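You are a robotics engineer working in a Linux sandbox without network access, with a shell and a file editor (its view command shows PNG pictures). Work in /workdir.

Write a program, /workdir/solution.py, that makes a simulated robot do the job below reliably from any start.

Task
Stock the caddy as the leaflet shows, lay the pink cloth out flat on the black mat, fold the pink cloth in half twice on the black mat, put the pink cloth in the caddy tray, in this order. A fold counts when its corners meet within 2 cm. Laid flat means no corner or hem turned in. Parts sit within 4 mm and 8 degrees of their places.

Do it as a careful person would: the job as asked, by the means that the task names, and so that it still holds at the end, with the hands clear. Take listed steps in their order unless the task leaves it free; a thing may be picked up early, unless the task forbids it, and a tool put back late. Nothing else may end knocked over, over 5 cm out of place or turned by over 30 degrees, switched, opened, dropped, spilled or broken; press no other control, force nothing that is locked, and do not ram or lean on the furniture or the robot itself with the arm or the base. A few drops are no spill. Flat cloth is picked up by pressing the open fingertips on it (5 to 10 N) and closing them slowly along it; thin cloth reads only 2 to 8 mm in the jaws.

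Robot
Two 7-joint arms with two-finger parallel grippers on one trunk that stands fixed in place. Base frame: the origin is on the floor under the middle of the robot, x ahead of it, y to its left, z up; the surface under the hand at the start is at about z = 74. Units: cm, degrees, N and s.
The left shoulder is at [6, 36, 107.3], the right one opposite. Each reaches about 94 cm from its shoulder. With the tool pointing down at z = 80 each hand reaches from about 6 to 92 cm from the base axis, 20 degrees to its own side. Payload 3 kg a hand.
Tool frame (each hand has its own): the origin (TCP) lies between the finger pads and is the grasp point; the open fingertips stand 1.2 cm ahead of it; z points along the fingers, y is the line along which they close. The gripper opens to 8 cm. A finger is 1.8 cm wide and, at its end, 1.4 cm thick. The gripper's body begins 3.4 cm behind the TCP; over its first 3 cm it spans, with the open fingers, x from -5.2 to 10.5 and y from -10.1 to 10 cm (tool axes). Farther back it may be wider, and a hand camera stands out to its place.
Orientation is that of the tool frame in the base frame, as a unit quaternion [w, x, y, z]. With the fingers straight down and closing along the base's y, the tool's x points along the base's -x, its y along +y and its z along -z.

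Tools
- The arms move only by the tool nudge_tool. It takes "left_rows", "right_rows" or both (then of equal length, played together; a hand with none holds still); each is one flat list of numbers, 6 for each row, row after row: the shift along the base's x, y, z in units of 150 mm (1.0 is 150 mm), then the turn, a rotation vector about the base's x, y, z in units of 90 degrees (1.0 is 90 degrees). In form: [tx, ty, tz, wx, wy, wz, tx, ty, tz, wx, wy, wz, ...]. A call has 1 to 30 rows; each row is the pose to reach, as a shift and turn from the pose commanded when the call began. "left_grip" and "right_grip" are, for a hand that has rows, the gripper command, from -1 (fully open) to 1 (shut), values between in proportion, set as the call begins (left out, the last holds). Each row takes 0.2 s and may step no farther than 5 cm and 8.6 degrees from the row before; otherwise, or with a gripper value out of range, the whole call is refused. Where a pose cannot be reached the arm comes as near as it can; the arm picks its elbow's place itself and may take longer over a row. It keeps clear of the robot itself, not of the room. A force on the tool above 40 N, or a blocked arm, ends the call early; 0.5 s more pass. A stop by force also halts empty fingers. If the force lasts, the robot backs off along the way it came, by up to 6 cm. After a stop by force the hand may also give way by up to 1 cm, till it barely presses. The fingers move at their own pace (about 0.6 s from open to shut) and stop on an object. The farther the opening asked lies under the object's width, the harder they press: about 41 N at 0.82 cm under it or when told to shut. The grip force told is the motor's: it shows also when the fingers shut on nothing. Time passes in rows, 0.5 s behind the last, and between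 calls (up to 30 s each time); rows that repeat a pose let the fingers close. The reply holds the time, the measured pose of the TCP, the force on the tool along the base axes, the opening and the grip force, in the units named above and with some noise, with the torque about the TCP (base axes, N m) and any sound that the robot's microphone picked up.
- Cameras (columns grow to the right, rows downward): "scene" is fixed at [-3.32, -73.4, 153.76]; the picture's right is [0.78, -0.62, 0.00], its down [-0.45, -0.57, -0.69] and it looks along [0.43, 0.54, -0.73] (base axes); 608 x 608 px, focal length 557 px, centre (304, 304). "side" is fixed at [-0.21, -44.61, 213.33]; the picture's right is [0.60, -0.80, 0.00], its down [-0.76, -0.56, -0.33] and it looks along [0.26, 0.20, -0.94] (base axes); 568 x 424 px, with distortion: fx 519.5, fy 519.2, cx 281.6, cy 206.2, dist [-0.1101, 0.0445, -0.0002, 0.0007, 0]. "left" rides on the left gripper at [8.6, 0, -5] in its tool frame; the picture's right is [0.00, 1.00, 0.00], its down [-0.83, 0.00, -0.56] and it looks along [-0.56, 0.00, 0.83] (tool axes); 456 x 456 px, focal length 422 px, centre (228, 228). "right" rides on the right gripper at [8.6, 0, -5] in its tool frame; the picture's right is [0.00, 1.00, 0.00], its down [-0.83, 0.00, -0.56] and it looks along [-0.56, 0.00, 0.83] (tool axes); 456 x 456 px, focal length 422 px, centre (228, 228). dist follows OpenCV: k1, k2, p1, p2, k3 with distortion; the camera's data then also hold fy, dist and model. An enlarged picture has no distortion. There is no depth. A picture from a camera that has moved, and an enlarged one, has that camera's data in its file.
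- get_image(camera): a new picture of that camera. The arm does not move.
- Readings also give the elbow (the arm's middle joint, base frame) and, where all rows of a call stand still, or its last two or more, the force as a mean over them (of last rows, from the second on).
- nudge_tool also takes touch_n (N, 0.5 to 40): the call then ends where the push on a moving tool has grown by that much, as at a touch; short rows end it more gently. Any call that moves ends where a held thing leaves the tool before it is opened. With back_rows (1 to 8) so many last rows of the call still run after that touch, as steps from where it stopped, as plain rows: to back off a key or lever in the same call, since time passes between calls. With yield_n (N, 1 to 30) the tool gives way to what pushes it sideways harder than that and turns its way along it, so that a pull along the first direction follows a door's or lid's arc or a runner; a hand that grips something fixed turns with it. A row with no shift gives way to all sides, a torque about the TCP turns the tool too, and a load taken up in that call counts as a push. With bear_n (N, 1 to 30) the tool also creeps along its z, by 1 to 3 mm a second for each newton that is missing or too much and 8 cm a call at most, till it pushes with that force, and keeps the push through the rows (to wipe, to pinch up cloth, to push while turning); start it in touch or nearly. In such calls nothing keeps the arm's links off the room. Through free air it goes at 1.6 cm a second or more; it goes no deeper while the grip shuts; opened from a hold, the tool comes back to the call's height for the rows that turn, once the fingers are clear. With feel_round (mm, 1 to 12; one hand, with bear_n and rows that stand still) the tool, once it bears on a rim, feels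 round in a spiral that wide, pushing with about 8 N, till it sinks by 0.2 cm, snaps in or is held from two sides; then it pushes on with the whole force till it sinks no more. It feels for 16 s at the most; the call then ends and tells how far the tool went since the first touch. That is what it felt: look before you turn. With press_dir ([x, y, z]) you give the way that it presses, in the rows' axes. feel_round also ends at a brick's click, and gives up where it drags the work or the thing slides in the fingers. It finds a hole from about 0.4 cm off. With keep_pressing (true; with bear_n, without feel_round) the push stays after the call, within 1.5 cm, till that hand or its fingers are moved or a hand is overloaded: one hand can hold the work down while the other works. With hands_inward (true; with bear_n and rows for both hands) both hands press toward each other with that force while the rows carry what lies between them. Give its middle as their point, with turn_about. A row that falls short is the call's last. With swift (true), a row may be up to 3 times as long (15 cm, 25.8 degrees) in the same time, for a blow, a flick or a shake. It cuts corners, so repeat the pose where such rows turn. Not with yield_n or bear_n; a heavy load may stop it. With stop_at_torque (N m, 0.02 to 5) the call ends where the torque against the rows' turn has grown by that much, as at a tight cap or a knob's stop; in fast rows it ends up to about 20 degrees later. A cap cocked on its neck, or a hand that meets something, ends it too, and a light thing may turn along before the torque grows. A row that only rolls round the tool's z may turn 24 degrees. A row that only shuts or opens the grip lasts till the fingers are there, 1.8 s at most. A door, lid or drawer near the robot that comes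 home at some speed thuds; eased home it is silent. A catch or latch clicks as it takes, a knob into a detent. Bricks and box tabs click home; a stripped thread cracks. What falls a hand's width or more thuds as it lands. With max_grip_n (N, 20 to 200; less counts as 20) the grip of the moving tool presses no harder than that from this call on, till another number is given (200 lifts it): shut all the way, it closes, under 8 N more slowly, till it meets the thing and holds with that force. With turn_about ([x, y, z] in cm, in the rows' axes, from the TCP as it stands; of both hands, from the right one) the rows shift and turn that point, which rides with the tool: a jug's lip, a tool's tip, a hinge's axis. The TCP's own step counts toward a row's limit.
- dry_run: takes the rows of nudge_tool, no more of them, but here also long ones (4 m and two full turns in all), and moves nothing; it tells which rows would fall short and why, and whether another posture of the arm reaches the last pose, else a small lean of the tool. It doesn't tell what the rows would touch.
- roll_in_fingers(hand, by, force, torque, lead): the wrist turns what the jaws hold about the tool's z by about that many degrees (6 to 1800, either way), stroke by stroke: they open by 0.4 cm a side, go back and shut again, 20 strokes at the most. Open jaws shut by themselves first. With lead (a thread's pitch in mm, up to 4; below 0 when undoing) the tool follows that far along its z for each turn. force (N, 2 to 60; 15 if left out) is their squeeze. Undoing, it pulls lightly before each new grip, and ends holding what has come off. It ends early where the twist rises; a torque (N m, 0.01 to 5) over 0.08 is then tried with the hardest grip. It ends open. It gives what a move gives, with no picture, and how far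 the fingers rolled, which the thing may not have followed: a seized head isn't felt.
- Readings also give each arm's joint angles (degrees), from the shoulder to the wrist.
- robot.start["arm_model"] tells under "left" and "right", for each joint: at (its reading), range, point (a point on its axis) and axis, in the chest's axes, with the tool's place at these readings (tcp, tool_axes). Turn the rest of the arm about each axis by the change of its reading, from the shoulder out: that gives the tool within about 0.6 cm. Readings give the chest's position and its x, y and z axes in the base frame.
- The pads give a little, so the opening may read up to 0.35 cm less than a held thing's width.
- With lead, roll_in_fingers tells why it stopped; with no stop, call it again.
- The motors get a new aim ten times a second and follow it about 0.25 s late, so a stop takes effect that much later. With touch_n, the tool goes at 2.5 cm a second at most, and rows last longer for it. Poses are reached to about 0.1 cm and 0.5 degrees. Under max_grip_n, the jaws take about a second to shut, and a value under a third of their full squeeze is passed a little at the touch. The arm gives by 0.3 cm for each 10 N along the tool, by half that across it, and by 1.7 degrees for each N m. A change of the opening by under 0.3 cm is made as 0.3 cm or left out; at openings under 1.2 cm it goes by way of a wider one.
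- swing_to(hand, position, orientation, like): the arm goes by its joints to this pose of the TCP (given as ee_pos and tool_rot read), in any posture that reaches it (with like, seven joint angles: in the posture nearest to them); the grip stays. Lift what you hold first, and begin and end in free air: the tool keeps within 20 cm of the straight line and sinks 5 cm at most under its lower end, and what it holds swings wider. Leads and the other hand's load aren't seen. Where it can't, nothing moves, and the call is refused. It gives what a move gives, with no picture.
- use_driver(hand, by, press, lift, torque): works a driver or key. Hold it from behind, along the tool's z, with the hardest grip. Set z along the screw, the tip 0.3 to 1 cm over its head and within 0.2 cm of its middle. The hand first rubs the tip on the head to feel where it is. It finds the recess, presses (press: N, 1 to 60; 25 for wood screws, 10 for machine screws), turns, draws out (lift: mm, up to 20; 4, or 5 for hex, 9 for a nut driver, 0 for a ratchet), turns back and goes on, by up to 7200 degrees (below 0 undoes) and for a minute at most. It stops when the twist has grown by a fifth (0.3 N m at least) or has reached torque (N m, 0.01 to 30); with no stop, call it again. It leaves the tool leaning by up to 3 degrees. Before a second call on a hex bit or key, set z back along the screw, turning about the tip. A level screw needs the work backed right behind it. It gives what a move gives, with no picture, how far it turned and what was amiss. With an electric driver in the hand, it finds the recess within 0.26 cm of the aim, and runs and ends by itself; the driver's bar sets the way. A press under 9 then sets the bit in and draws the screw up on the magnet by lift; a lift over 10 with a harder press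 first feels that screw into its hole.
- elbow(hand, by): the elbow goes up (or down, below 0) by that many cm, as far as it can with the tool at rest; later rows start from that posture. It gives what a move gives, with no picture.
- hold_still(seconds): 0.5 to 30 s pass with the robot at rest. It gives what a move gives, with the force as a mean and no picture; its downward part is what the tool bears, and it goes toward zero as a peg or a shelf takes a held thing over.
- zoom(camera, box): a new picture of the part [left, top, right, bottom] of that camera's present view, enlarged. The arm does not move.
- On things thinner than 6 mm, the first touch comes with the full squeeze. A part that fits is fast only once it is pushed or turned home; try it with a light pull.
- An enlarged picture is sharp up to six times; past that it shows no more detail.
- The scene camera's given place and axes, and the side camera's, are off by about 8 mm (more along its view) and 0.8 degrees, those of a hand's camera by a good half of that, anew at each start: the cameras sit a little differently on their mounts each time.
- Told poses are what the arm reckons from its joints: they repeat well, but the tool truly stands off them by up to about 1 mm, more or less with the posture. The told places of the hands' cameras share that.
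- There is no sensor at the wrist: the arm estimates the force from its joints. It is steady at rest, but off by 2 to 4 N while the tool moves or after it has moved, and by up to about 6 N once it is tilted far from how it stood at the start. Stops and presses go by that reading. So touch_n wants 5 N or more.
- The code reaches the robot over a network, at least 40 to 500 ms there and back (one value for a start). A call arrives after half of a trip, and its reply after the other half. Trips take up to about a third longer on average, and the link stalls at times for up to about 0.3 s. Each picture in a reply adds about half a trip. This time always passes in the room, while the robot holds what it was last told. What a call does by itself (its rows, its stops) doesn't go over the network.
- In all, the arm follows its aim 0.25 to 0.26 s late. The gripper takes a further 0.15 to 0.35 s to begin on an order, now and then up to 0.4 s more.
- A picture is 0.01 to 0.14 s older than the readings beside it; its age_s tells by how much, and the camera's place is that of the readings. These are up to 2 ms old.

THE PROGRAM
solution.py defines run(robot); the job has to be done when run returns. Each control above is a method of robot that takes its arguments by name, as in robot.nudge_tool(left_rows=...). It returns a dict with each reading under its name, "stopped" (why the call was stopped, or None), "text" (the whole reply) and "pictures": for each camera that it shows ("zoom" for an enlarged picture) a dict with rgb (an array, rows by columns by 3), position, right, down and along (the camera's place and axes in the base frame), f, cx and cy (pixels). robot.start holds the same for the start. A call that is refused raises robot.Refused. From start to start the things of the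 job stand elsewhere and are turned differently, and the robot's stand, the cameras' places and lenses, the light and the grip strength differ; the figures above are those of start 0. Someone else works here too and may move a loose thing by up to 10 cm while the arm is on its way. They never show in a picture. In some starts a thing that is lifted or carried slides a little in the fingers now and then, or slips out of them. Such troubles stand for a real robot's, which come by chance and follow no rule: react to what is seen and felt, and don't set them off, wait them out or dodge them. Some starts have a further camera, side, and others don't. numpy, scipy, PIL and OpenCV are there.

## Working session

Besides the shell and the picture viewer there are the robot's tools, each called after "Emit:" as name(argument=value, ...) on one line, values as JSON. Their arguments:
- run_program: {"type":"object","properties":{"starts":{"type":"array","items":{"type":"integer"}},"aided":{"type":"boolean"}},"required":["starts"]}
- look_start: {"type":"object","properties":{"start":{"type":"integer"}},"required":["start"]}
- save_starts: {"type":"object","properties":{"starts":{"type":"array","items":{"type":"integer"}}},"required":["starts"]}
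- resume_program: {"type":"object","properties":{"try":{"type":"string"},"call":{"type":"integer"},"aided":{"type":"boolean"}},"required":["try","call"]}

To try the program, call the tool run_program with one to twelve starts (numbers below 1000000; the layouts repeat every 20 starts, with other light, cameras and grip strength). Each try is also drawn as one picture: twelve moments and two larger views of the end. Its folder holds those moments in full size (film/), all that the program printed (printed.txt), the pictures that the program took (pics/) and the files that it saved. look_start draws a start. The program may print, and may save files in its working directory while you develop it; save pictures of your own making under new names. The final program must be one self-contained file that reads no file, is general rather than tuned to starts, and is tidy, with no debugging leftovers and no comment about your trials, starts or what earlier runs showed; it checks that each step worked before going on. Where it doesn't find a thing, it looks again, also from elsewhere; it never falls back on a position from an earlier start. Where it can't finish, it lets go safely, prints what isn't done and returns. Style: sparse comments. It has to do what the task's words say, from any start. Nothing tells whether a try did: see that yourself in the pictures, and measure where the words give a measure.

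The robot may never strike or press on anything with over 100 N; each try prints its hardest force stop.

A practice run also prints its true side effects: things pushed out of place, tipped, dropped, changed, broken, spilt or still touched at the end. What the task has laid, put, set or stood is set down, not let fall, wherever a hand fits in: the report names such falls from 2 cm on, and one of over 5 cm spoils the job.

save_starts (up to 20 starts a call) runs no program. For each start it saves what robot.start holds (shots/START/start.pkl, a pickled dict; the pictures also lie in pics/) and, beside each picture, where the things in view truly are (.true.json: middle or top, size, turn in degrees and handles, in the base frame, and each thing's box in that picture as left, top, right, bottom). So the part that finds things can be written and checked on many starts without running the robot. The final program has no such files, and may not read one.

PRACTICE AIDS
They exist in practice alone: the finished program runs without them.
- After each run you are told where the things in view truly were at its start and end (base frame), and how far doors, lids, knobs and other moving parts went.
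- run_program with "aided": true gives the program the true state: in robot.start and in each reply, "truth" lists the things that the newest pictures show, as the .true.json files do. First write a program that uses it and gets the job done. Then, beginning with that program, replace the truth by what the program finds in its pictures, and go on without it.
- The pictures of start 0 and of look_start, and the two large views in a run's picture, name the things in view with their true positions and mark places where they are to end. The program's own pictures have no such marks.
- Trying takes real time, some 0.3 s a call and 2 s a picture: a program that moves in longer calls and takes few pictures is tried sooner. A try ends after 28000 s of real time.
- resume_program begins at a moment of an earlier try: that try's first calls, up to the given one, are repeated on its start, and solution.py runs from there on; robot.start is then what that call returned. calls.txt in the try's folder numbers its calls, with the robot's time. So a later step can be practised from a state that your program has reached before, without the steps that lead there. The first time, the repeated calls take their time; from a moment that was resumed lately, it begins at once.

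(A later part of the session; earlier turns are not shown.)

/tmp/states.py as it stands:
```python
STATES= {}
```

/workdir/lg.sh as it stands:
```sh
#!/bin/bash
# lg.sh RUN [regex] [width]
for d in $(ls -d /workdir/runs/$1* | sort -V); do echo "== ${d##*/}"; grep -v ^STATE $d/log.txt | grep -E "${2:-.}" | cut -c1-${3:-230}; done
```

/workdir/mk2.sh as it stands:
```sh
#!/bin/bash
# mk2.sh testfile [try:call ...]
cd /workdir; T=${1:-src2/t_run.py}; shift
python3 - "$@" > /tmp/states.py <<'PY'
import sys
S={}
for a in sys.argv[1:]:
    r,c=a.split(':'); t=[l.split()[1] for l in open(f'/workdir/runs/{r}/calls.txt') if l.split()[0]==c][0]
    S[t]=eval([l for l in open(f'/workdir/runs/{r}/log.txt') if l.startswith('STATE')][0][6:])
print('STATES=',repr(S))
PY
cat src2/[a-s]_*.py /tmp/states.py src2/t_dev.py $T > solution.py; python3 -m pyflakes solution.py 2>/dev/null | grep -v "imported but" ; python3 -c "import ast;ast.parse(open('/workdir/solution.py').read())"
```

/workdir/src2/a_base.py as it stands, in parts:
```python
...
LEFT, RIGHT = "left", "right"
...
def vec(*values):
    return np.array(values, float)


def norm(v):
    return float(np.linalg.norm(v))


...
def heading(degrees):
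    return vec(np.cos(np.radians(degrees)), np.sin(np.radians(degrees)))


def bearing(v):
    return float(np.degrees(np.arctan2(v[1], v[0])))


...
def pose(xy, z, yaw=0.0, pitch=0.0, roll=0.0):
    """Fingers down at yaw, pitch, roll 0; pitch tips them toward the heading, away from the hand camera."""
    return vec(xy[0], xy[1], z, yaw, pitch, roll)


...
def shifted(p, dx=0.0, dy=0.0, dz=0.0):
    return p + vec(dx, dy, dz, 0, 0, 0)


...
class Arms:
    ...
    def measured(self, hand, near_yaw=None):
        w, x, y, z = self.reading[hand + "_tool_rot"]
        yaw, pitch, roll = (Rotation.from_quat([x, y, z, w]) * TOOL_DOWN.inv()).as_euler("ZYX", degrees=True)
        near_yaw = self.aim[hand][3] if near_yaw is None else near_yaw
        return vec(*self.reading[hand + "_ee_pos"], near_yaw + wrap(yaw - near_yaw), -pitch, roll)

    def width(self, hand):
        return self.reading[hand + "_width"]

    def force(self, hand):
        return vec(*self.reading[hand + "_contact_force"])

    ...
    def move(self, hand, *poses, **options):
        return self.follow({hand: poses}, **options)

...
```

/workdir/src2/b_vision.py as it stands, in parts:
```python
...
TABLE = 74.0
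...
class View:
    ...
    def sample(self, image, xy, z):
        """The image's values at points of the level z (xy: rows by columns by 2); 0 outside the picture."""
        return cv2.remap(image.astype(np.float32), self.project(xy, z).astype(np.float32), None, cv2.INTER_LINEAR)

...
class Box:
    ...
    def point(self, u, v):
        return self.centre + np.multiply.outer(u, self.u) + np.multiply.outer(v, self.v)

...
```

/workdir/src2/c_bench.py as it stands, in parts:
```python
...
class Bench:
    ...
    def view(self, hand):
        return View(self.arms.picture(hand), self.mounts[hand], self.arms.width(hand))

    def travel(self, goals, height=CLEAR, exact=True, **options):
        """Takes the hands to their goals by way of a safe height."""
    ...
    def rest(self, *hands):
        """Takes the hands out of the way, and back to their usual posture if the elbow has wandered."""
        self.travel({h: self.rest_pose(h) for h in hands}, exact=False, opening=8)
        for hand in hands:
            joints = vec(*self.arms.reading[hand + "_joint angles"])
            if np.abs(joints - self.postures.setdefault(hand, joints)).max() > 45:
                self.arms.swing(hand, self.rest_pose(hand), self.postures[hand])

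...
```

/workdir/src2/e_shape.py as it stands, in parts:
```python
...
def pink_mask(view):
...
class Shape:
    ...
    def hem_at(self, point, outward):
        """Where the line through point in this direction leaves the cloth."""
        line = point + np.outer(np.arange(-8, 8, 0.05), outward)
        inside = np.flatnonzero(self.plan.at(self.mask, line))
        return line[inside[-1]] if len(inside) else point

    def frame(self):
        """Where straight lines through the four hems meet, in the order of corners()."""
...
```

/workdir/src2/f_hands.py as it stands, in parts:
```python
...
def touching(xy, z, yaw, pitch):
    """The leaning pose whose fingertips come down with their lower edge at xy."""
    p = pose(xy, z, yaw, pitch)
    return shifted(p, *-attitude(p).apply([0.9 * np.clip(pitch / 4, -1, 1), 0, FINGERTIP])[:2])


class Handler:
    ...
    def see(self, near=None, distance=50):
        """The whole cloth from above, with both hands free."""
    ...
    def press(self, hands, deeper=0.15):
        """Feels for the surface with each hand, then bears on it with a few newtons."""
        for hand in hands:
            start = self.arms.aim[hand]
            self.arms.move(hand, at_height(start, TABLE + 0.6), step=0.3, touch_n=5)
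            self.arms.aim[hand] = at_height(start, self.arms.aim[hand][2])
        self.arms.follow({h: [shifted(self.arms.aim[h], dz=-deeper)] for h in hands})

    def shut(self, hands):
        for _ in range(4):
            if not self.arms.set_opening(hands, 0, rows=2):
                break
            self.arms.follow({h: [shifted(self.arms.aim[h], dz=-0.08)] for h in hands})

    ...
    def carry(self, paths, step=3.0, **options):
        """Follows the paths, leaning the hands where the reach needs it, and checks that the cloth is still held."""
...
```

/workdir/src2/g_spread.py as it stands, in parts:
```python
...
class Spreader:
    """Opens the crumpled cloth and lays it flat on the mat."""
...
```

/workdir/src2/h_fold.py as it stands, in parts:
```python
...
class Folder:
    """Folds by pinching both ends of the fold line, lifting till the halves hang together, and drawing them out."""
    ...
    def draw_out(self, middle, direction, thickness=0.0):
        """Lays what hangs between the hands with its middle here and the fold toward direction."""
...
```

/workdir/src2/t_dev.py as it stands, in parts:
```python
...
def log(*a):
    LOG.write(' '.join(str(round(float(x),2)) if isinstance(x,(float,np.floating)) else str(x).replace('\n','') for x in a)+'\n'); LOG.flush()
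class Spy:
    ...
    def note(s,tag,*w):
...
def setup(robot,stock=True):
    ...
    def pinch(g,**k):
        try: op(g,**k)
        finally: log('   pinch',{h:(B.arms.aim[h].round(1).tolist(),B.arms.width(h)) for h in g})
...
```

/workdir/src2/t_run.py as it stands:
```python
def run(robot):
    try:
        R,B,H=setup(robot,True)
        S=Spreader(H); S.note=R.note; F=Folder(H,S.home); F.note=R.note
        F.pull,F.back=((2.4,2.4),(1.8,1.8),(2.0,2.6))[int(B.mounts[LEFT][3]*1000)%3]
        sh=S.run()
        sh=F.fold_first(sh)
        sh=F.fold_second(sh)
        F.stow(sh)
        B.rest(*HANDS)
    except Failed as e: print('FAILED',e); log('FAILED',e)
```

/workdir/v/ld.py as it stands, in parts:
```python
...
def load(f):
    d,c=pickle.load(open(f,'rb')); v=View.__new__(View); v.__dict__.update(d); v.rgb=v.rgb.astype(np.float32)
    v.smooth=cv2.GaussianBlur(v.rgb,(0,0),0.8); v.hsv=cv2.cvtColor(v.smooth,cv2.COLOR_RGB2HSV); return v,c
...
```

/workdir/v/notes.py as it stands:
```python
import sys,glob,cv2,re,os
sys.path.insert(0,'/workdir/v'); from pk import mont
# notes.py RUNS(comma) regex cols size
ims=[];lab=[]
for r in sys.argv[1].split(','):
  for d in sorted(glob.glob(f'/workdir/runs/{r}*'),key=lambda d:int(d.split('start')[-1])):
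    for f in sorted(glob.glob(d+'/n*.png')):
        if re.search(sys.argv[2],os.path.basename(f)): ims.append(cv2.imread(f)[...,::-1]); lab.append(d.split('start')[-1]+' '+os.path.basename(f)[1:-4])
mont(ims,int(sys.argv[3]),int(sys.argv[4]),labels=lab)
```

View /workdir/v/m.png

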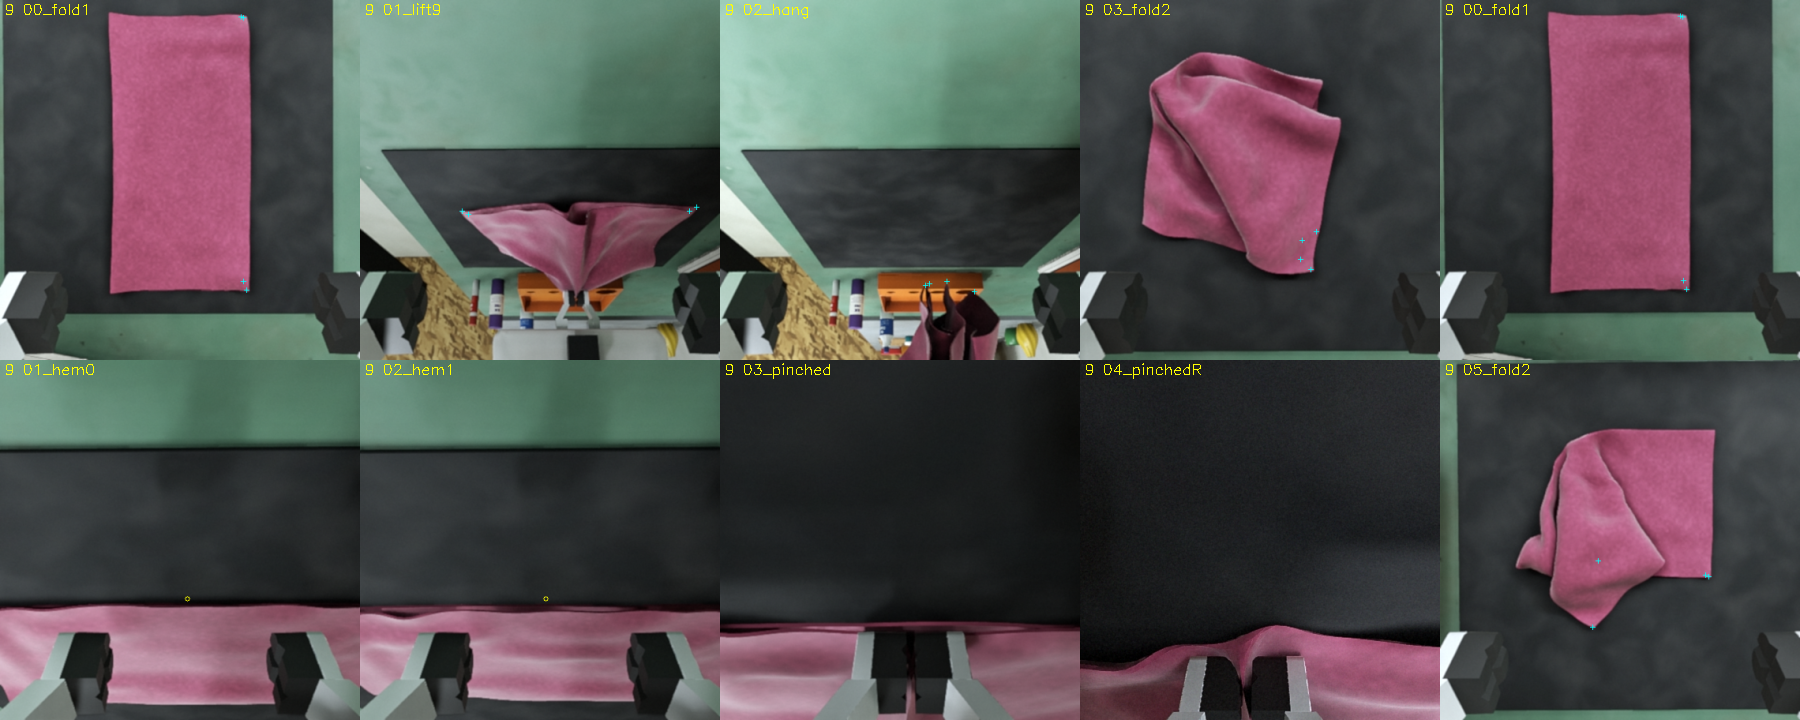

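```bash
cd /workdir && cat > src2/t_x.py <<'E'
def run(robot):
    try:
        R,B,H=setup(robot,False)
        S=Spreader(H); F=Folder(H,S.home); F.note=R.note
        u,v=B.mat.u,B.mat.v; A=B.arms
        sh=H.see(B.mat.point(0,2),40); R.note('fold1',sh)
        a,b,c,d=sh.frame(); out=heading(bearing(b-a+c-d)+90); mid=sh.frame().mean(0)
        fold=sh.hem_at(mid-7.5*out,-out)+0.3*out; y=bearing(out)
        B.rest(LEFT)
        H.pinch({RIGHT:touching(fold+0.3*out,0,y,8)},opening=5)
        g=A.aim[RIGHT]
        B.travel({LEFT:pose(fold+21*out,TABLE+7,y-180,22)},opening=7)
        for dz,p in ((3,8),(5,8),(7,8),(7,18)):
            H.carry({RIGHT:[pose(g[:2],g[2]+dz,y,p)]},step=1.0); R.note(f'z{dz}p{p}',B.view(LEFT))
        A.move(LEFT,pose(fold+13*out,TABLE+8,y-180,10)); R.note('over',B.view(LEFT))
        A.move(LEFT,pose(fold+13*out,TABLE+2.8,y-180,10),step=1); R.note('down',B.view(LEFT))
        H.shut([LEFT]); H.holding.add(LEFT); R.note('shut',B.view(LEFT),A.width(LEFT),A.width(RIGHT))
        H.carry({LEFT:[pose(g[:2]+12.5*out,g[2]+7,y-180,10)],RIGHT:[pose(g[:2],g[2]+7,y,8)]},step=1)
        R.note('level',B.view(LEFT))
        A.aim[LEFT]=A.aim[LEFT]
        F.draw_out(B.mat.point(-3,1.8),-u,0.2)
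        sh=H.see(S.home,30); R.note('fold2',sh)
    except Failed as e: print('FAILED',e); log('FAILED',e)
E
./mk2.sh src2/t_x.py 050_start9:121
```

```text
(no output)
```

Emit:
resume_program(try="050_start9", call=121, aided=true)

```text
start 9: the program ran to its end; ended at 347 s after 24 calls; force stops 0; side effects: care cloth is still touched; picture: runs/060_start9/film.png
truly, at the start (base frame, cm): spray bottle middle [45.2, -51.1, 79.7], turned 44.0 degrees; glue stick middle [40.4, -20.5, 78.6], turned -13.0 degrees; oil dropper middle [38.7, -30.4, 78.4], turned -101.0 degrees; tube of nozzle needles middle [36.0, -20.5, 78.3], turned -120.0 degrees; pink cloth middle [58.5, 40.2, 76.4], its own corners [[49.0, 34.3, 74.1], [60.3, 38.2, 74.1], [64.1, 51.3, 74.1], [58.3, 34.5, 74.8]], 19% lying open; black mat top [53.2, 7.0, 74.3], turned -90.0 degrees; caddy tray top [54.7, -29.5, 74.7], turned -90.0 degrees; cleaning caddy middle [54.7, -26.8, 75.6], turned -90.0 degrees
truly, at the end (base frame, cm): spray bottle middle [45.2, -51.1, 79.7], turned 44.0 degrees; glue stick middle [40.4, -20.5, 78.6], turned -13.0 degrees; oil dropper middle [38.7, -30.4, 78.4], turned -101.0 degrees; tube of nozzle needles middle [36.0, -20.5, 78.3], turned -120.0 degrees; pink cloth middle [53.9, 6.8, 76.7], its own corners [[40.6, 12.7, 74.4], [42.3, 12.5, 74.7], [66.1, 13.3, 74.6], [67.1, 13.1, 74.4]], 38% lying open; black mat top [53.2, 7.0, 74.3], turned -90.0 degrees; caddy tray top [54.7, -29.5, 74.7], turned -90.0 degrees; cleaning caddy middle [54.7, -26.8, 75.6], turned -90.0 degrees; leaflet middle [87.5, 6.8, 87.3], turned -101.0 degrees
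FAILED the cloth slipped out of the fingers
```

```bash
cd /workdir; ./lg.sh 060 . 200; rm -f v/m.png; python3 v/notes.py 060 . 5 360
```

```text
== 060_start9
[2] 305 fold1 area 0.509 | ([[38.9, 15.2, 74.4], [39.0, 15.5, 74.5], [68.3, 15.5, 75.4], [67.7, 15.3, 74.4]], 0.52, 75.5, [1.2, 29.4])
   pinch {'right': ([53.6, 2.3, 76.5, 89.7, 8.0, 0.0], 0.19)}
[11] 328 z3p8 | ([[39.5, 14.2, 74.4], [40.2, 13.9, 74.7], [67.3, 14.5, 74.6], [68.1, 14.5, 74.4]], 0.46, 79.6, [0.8, 28.6])
[13] 330 z5p8 | ([[40.0, 13.5, 74.4], [40.8, 13.2, 74.7], [66.8, 14.1, 74.6], [67.8, 14.0, 74.4]], 0.43, 81.5, [1.0, 27.8])
[15] 332 z7p8 | ([[40.6, 12.7, 74.4], [41.7, 12.5, 74.7], [66.2, 13.3, 74.6], [67.2, 13.2, 74.4]], 0.38, 83.5, [1.2, 26.6])
[17] 334 z7p18 | ([[40.6, 12.7, 74.4], [42.3, 12.5, 74.7], [66.1, 13.3, 74.6], [67.1, 13.1, 74.4]], 0.38, 83.8, [1.7, 26.5])
[19] 337 over | ([[40.6, 12.7, 74.4], [42.3, 12.5, 74.7], [66.1, 13.3, 74.6], [67.1, 13.1, 74.4]], 0.38, 83.8, [1.7, 26.5])
[21] 340 down | ([[40.6, 12.7, 74.4], [42.3, 12.5, 74.7], [66.1, 13.3, 74.6], [67.1, 13.1, 74.4]], 0.38, 83.8, [1.7, 26.5])
[23] 343 shut 0.0 0.19 | ([[40.6, 12.7, 74.4], [42.3, 12.5, 74.7], [66.1, 13.3, 74.6], [67.1, 13.1, 74.4]], 0.38, 83.8, [1.7, 26.5])
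FAILED the cloth slipped out of the fingers
```

View /workdir/v/m.png

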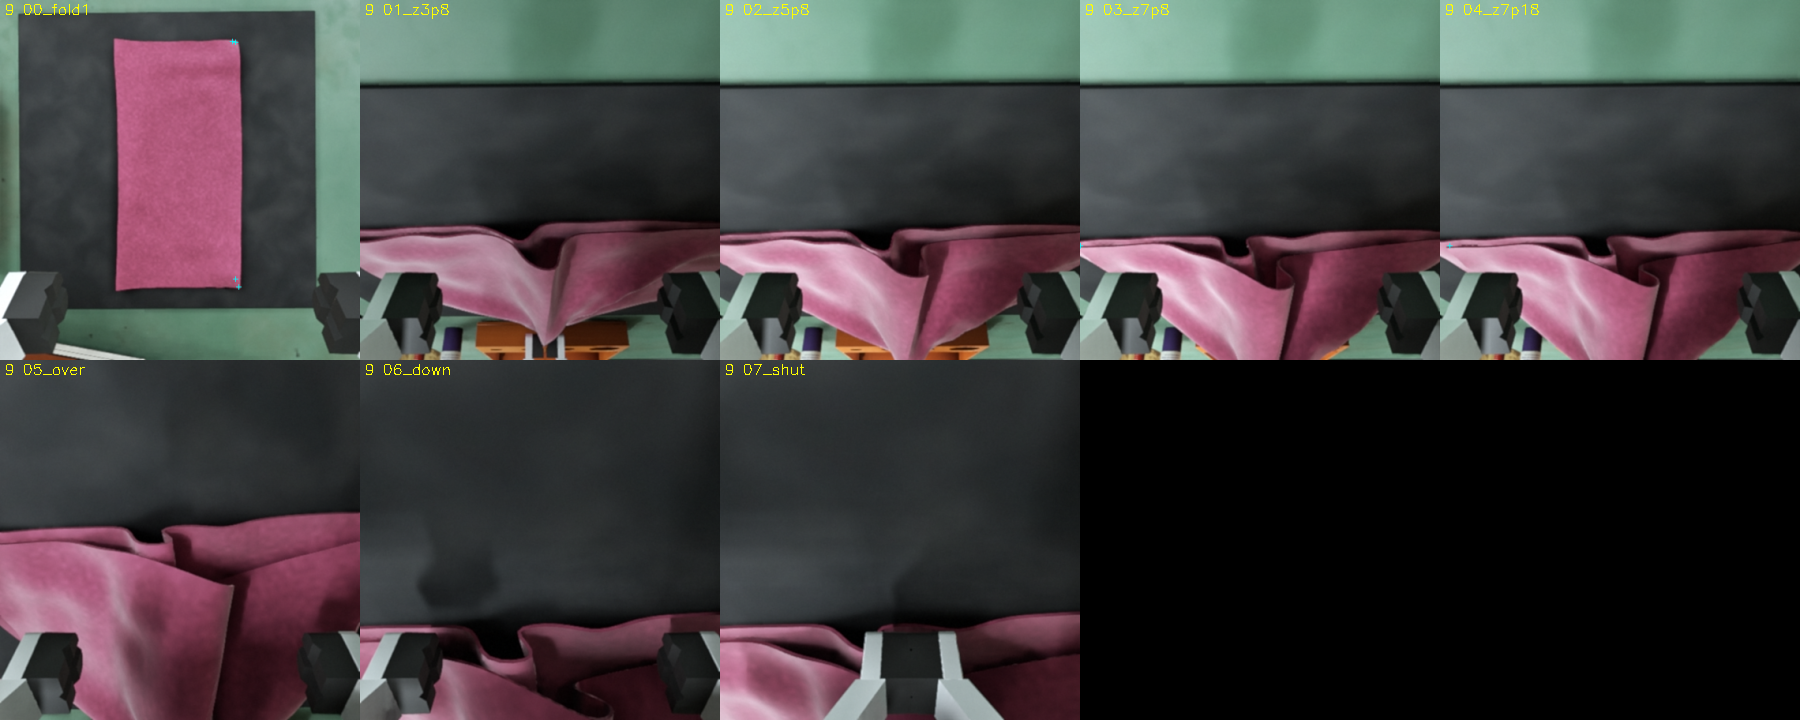

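```bash
cd /workdir && cat > src2/t_x.py <<'E'
def hem_line(vw,c,out,us,level=74.45):
    t=vec(-out[1],out[0]); s=np.arange(-6,5,0.04); xy=c+np.array(us)[:,None,None]*t+s[None,:,None]*out
    m=vw.sample(pink_mask(vw),xy,level)>0.5
    return np.array([s[np.flatnonzero(r)[-1]] if r.any() else -9 for r in m])
def run(robot):
    try:
        R,B,H=setup(robot,False)
        S=Spreader(H); F=Folder(H,S.home); F.note=R.note
        u,v=B.mat.u,B.mat.v; A=B.arms
        sh=H.see(B.mat.point(0,2),40); R.note('fold1',sh)
        a,b,c,d=sh.frame(); out=heading(bearing(b-a+c-d)+90); mid=sh.frame().mean(0)
        fold=sh.hem_at(mid-7.5*out,-out)+0.3*out; y=bearing(out)
        B.rest(LEFT)
        H.pinch({RIGHT:touching(fold+0.0*out,0,y,16)},opening=5,lift=0.1)
        g=A.aim[RIGHT]
        B.travel({LEFT:pose(fold+18*out,TABLE+8,y-180,12)},opening=7)
        R.note('z0',B.view(LEFT))
        for dz,p in ((3,4),(6,-8),(8,-16),(8,-28),(10,-28)):
            H.carry({RIGHT:[pose(g[:2],g[2]+dz,y,p)]},step=1.0); vw=B.view(LEFT); e=hem_line(vw,fold+13*out,out,range(-6,7,2)); R.note(f'z{dz}p{p}',vw,e)
        hem=fold+(13+np.median(e))*out
        A.move(LEFT,pose(hem-1.3*out,TABLE+9,y-180,10)); R.note('over',B.view(LEFT))
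        A.move(LEFT,pose(hem-1.3*out,TABLE+2.6,y-180,10),step=1); R.note('down',B.view(LEFT))
        H.shut([LEFT]); H.holding.add(LEFT); R.note('shut',B.view(LEFT),A.width(LEFT),A.width(RIGHT))
        dist=norm((A.aim[LEFT]-A.aim[RIGHT])[:3]); log('dist',dist)
        H.carry({LEFT:[pose(g[:2]+dist*out,g[2]+9,y-180,-10)],RIGHT:[pose(g[:2],g[2]+10,y,12)]},step=1)
        R.note('level',B.view(LEFT))
        F.draw_out(B.mat.point(-3,1.8),-u,0.2)
        sh=H.see(S.home,30); R.note('fold2',sh)
    except Failed as e: print('FAILED',e); log('FAILED',e)
E
./mk2.sh src2/t_x.py 050_start9:121
```

```text
(no output)
```

Emit:
resume_program(try="050_start9", call=121, aided=true)

```text
start 9: the program ran to its end; ended at 340 s after 17 calls; force stops 0; side effects: care cloth is still touched; picture: runs/061_start9/film.png
truly, at the start (base frame, cm): spray bottle middle [45.2, -51.1, 79.7], turned 44.0 degrees; glue stick middle [40.4, -20.5, 78.6], turned -13.0 degrees; oil dropper middle [38.7, -30.4, 78.4], turned -101.0 degrees; tube of nozzle needles middle [36.0, -20.5, 78.3], turned -120.0 degrees; pink cloth middle [58.5, 40.2, 76.4], its own corners [[49.0, 34.3, 74.1], [60.3, 38.2, 74.1], [64.1, 51.3, 74.1], [58.3, 34.5, 74.8]], 19% lying open; black mat top [53.2, 7.0, 74.3], turned -90.0 degrees; caddy tray top [54.7, -29.5, 74.7], turned -90.0 degrees; cleaning caddy middle [54.7, -26.8, 75.6], turned -90.0 degrees
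truly, at the end (base frame, cm): spray bottle middle [45.2, -51.1, 79.7], turned 44.0 degrees; glue stick middle [40.4, -20.5, 78.6], turned -13.0 degrees; oil dropper middle [38.7, -30.4, 78.4], turned -101.0 degrees; tube of nozzle needles middle [36.0, -20.5, 78.3], turned -120.0 degrees; pink cloth middle [53.6, 5.7, 76.5], its own corners [[40.9, 11.1, 74.4], [41.1, 11.0, 74.6], [65.4, 12.0, 75.1], [66.1, 12.3, 74.4]], 39% lying open; black mat top [53.2, 7.0, 74.3], turned -90.0 degrees; caddy tray top [54.7, -29.5, 74.7], turned -90.0 degrees; cleaning caddy middle [54.7, -26.8, 75.6], turned -90.0 degrees; leaflet middle [87.5, 6.8, 87.3], turned -101.0 degrees
FAILED out of reach
```

```bash
cd /workdir; ./lg.sh 061 . 200; rm -f v/m.png; python3 v/notes.py 061 'z|over|down|shut|level|fold2' 6 300
```

```text
== 061_start9
[2] 305 fold1 area 0.509 | ([[38.9, 15.2, 74.4], [39.0, 15.5, 74.5], [68.3, 15.5, 75.4], [67.7, 15.3, 74.4]], 0.52, 75.5, [1.2, 29.4])
   pinch {'right': ([53.6, 1.8, 75.8, 89.7, 16.0, 0.0], 0.23)}
[10] 330 z0 | ([[39.0, 14.6, 74.4], [39.2, 14.4, 74.6], [67.9, 14.7, 75.2], [68.1, 14.9, 74.4]], 0.49, 75.8, [0.8, 29.1])
[12] 332 z3p4 [1.1 1.1 1.1 1.  0.  0.8 0.6] | ([[39.4, 14.1, 74.4], [39.6, 13.9, 74.6], [67.4, 14.4, 75.1], [68.1, 14.6, 74.4]], 0.48, 78.2, [1.0, 28.7])
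[14] 335 z6p-8 [-0.2 -0.1 -0.1 -0.2 -2.6 -0.4 -0.6] | ([[40.1, 12.6, 74.4], [40.3, 12.4, 74.6], [66.4, 13.2, 75.1], [67.2, 13.4, 74.4]], 0.43, 81.0, [1.1, 27.1])
[16] 338 z8p-16 [-1.4 -1.4 -1.4 -1.6 -3.1 -1.8 -2. ] | ([[40.9, 11.1, 74.4], [41.1, 11.0, 74.6], [65.4, 12.0, 75.1], [66.1, 12.3, 74.4]], 0.39, 82.8, [1.0, 25.2])
   ! reach 339.8 {'right': ([54.0, 2.0, 84.0, 90.0, -28.0, 0.0], [54.0, 2.0, 84.0, 89.0, -16.0, -0.0], 59, [23.4, 35.9, 19.8, 103.9, -28.7, 56.6, -29.7])}
FAILED out of reach
```

View /workdir/v/m.png

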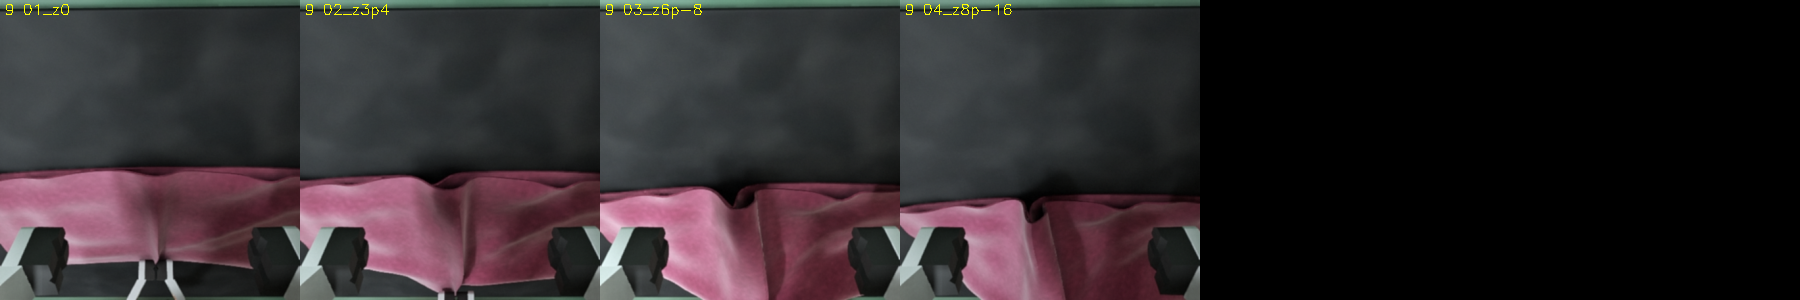

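```bash
cd /workdir && cat > src2/t_x.py <<'E'
def hem_line(vw,c,out,us,level=74.4):
    t=vec(-out[1],out[0]); s=np.arange(-6,5,0.04); xy=c+np.array(us)[:,None,None]*t+s[None,:,None]*out
    m=vw.sample(pink_mask(vw),xy,level)>0.5
    return np.array([s[np.flatnonzero(r)[-1]] if r.any() else -9 for r in m])
def run(robot):
    try:
        R,B,H=setup(robot,False)
        S=Spreader(H); F=Folder(H,S.home); F.note=R.note
        u,v=B.mat.u,B.mat.v; A=B.arms
        sh=H.see(B.mat.point(0,2),40); R.note('fold1',sh)
        a,b,c,d=sh.frame(); out=heading(bearing(b-a+c-d)+90); mid=sh.frame().mean(0)
        fold=sh.hem_at(mid-7.5*out,-out)+0.3*out; y=bearing(out)
        B.rest(LEFT)
        H.pinch({RIGHT:touching(fold+0.2*out,0,y,10)},opening=5,lift=0.1)
        g=A.aim[RIGHT]
        B.travel({LEFT:pose(fold+16.5*out,TABLE+3.5,y-180,8)},opening=4.5)
        R.note('z0',B.view(LEFT))
        for dz,p in ((1,16),(2,22)):
            H.carry({RIGHT:[pose(g[:2],g[2]+dz,y,p)]},step=1.0); vw=B.view(LEFT); e=hem_line(vw,fold+13*out,out,(-4,-3,-2,2,3,4)); R.note(f'z{dz}p{p}',vw,e)
        hem=fold+(13+np.median(e))*out
        A.move(LEFT,pose(hem+1.6*out,TABLE+2.6,y-180,0)); H.press([LEFT],-0.6); z=A.aim[LEFT][2]-0.6; log('mat',z)
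        A.move(LEFT,pose(hem+1.6*out,z+0.35,y-180,0)); R.note('outside',B.view(LEFT))
        A.move(LEFT,pose(hem+0.1*out,z+0.35,y-180,0),step=0.4); R.note('inside',B.view(LEFT),A.measured(LEFT)[2])
        H.press([LEFT]); log('z',A.aim[LEFT][2]+0.15,A.force(LEFT))
        H.shut([LEFT]); H.holding.add(LEFT); R.note('shut',B.view(LEFT),A.width(LEFT),A.width(RIGHT))
        H.carry({LEFT:[shifted(A.aim[LEFT],dz=2)],RIGHT:[pose(g[:2],g[2]+2,y,10)]},step=1)
        R.note('level',B.view(LEFT))
        F.draw_out(B.mat.point(-3,1.8),-u,0.2)
        sh=H.see(S.home,30); R.note('fold2',sh)
    except Failed as e: print('FAILED',e); log('FAILED',e)
E
./mk2.sh src2/t_x.py 050_start9:121
```

```text
(no output)
```

Emit:
resume_program(try="050_start9", call=121, aided=true)

```text
start 9: the program ran to its end; ended at 376 s after 34 calls; force stops 0; side effects: none; picture: runs/062_start9/film.png
truly, at the start (base frame, cm): spray bottle middle [45.2, -51.1, 79.7], turned 44.0 degrees; glue stick middle [40.4, -20.5, 78.6], turned -13.0 degrees; oil dropper middle [38.7, -30.4, 78.4], turned -101.0 degrees; tube of nozzle needles middle [36.0, -20.5, 78.3], turned -120.0 degrees; pink cloth middle [58.5, 40.2, 76.4], its own corners [[49.0, 34.3, 74.1], [60.3, 38.2, 74.1], [64.1, 51.3, 74.1], [58.3, 34.5, 74.8]], 19% lying open; black mat top [53.2, 7.0, 74.3], turned -90.0 degrees; caddy tray top [54.7, -29.5, 74.7], turned -90.0 degrees; cleaning caddy middle [54.7, -26.8, 75.6], turned -90.0 degrees
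truly, at the end (base frame, cm): spray bottle middle [45.2, -51.1, 79.7], turned 44.0 degrees; glue stick middle [40.4, -20.5, 78.6], turned -13.0 degrees; oil dropper middle [38.7, -30.4, 78.4], turned -101.0 degrees; tube of nozzle needles middle [36.0, -20.5, 78.3], turned -120.0 degrees; pink cloth middle [49.6, 8.4, 74.8], its own corners [[56.6, 15.3, 74.4], [55.0, 15.6, 74.4], [56.2, 15.8, 75.8], [56.8, 14.6, 74.4]], 26% lying open; black mat top [53.2, 7.0, 74.3], turned -90.0 degrees; caddy tray top [54.7, -29.5, 74.7], turned -90.0 degrees; leaflet middle [87.5, 6.8, 87.3], turned -101.0 degrees; cleaning caddy middle [54.7, -26.8, 75.6], turned -90.0 degrees
```

```bash
cd /workdir; ./lg.sh 062 . 200; rm -f v/m.png; python3 v/notes.py 062 'z|side|shut|level|fold2' 4 400
```

```text
== 062_start9
[2] 305 fold1 area 0.509 | ([[38.9, 15.2, 74.4], [39.0, 15.5, 74.5], [68.3, 15.5, 75.4], [67.7, 15.3, 74.4]], 0.52, 75.5, [1.2, 29.4])
   pinch {'right': ([53.6, 2.2, 75.7, 89.7, 10.0, 0.0], 0.25)}
[10] 331 z0 | ([[39.0, 14.6, 74.4], [39.3, 14.3, 74.6], [68.0, 14.7, 75.2], [68.1, 14.9, 74.4]], 0.48, 76.0, [0.8, 29.1])
[12] 333 z1p16 [ 1.4  1.4  1.4  0.8 -1.4 -9. ] | ([[39.0, 14.6, 74.4], [39.3, 14.3, 74.6], [68.0, 14.7, 75.2], [68.1, 14.8, 74.4]], 0.48, 77.0, [0.8, 29.1])
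[14] 335 z2p22 [1.4 1.4 1.4 1.1 1.2 1.3] | ([[39.0, 14.5, 74.4], [39.6, 14.2, 74.7], [67.7, 14.7, 75.2], [68.1, 14.8, 74.4]], 0.47, 78.2, [0.9, 29.1])
mat 75.54
[19] 342 outside | ([[39.0, 14.5, 74.4], [39.6, 14.2, 74.7], [67.7, 14.7, 75.2], [68.1, 14.8, 74.4]], 0.47, 78.2, [0.9, 29.1])
[21] 344 inside 75.92 | ([[39.0, 14.5, 74.4], [39.7, 14.1, 74.7], [67.6, 14.7, 75.1], [68.1, 14.8, 74.4]], 0.47, 78.2, [0.9, 29.1])
z 75.73 [-0.8  2.1  4.6]
[25] 354 shut 0.32 0.23 | ([[40.3, 15.2, 74.4], [40.9, 14.9, 74.6], [66.3, 15.6, 75.1], [67.2, 15.3, 74.4]], 0.45, 78.2, [1.2, 26.9])
[27] 357 level | ([[40.6, 15.3, 74.4], [41.2, 15.0, 74.7], [65.9, 15.7, 75.2], [66.9, 15.5, 74.4]], 0.45, 79.0, [1.3, 26.3])
[34] 375 fold2 area 0.264 | ([[56.6, 15.3, 74.4], [55.0, 15.6, 74.4], [56.2, 15.8, 75.8], [56.8, 14.6, 74.4]], 0.26, 76.4, [1.5, 2.1])
```

View /workdir/v/m.png

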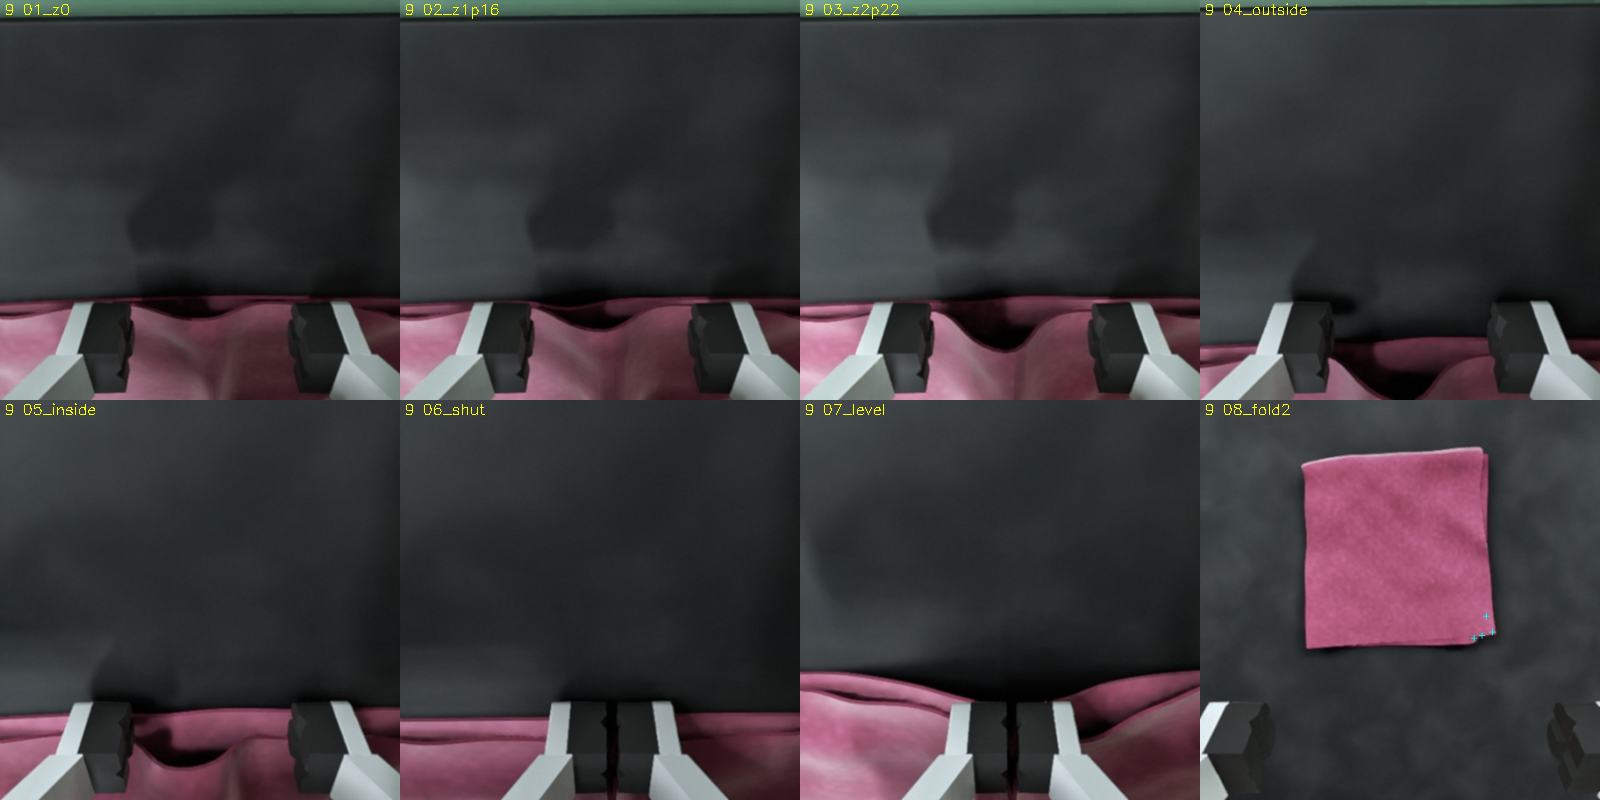

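```bash
cd /workdir
ls runs/059_start12; sed -n '178,199p' runs/059_start12/calls.txt | cut -c1-200; python3 - <<'E'
import pickle
s=pickle.load(open('/workdir/shots/0/start.pkl','rb'))
for j in s['arm_model']['left']['joints'] if 'joints' in s['arm_model']['left'] else s['arm_model']['left'].items(): print(j)
print({k:v for k,v in s['arm_model']['left'].items() if k!='joints'})
E
```

```text
calls.txt
film
film.png
log.txt
n00_pile.pkl
n00_pile.png
n01_kite.pkl
n01_kite.png
n02_triangle.pkl
n02_triangle.png
n03_toward.pkl
n03_toward.png
n04_away.pkl
n04_away.png
n05_drawn.pkl
n05_drawn.png
n06_brushed.pkl
n06_brushed.png
n07_fold1.pkl
n07_fold1.png
n08_before.pkl
n08_before.png
n09_held.pkl
n09_held.png
n10_landed.pkl
n10_landed.png
n11_pinched.pkl
n11_pinched.png
pics
printed.txt
solution.py
178 376.6 s nudge_tool
179 384.2 s nudge_tool
180 384.5 s get_image
181 387.0 s nudge_tool
182 388.0 s nudge_tool
183 390.0 s nudge_tool
184 391.1 s nudge_tool
185 391.4 s get_image
186 393.7 s nudge_tool
187 394.8 s nudge_tool
188 396.8 s nudge_tool
189 397.8 s nudge_tool
190 398.1 s get_image
191 404.3 s nudge_tool
192 405.4 s nudge_tool
193 405.8 s get_image
194 407.3 s nudge_tool
195 409.5 s nudge_tool
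196 410.5 s nudge_tool
197 415.4 s nudge_tool
198 416.4 s nudge_tool
199 419.0 s nudge_tool
('at', [28.04, 19.49, 6.01, 95.4, -2.21, 65.23, 34.67])
('range', [[-164.0, 164.0], [-99.0, 99.0], [-164.0, 164.0], [6.0, 174.0], [-164.0, 164.0], [-33.0, 179.0], [-209.0, 119.0]])
('point', [[6.0, 36.0, 0.0], [6.0, 36.0, 0.0], [15.31, 31.04, 29.79], [21.73, 26.65, 27.05], [53.44, 5.13, 18.44], [53.44, 5.13, 18.44], [60.68, 0.13, 7.74]])
('axis', [[0.0, 0.0, -1.0], [0.47, 0.8826, 0.0], [-0.2945, 0.1569, -0.9427], [0.5546, 0.8314, -0.0349], [-0.7471, 0.5159, 0.4191], [0.5683, 0.8228, 0.0001], [0.0001, -0.0002, 1.0]])
('slides', [False, False, False, False, False, False, False])
('tcp', [60.68, 0.13, -2.26])
('tool_axes', [[-1.0, -0.0007, 0.0001], [-0.0007, 1.0, 0.0002], [-0.0001, 0.0002, -1.0]])
{'at': [28.04, 19.49, 6.01, 95.4, -2.21, 65.23, 34.67], 'range': [[-164.0, 164.0], [-99.0, 99.0], [-164.0, 164.0], [6.0, 174.0], [-164.0, 164.0], [-33.0, 179.0], [-209.0, 119.0]], 'point': [[6.0, 36.0, 0.0], [6.0, 36.0, 0.0], [15.31, 31.04, 29.79], [21.73, 26.65, 27.05], [53.44, 5.13, 18.44], [53.44, 5.13, 18.44], [60.68, 0.13, 7.74]], 'axis': [[0.0, 0.0, -1.0], [0.47, 0.8826, 0.0], [-0.2945, 0.1569, -0.9427], [0.5546, 0.8314, -0.0349], [-0.7471, 0.5159, 0.4191], [0.5683, 0.8228, 0.0001], [0.0001, -0.0002, 1.0]], 'slides': [False, False, False, False, False, False, False], 'tcp': [60.68, 0.13, -2.26], 'tool_axes': [[-1.0, -0.0007, 0.0001], [-0.0007, 1.0, 0.0002], [-0.0001, 0.0002, -1.0]]}
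```

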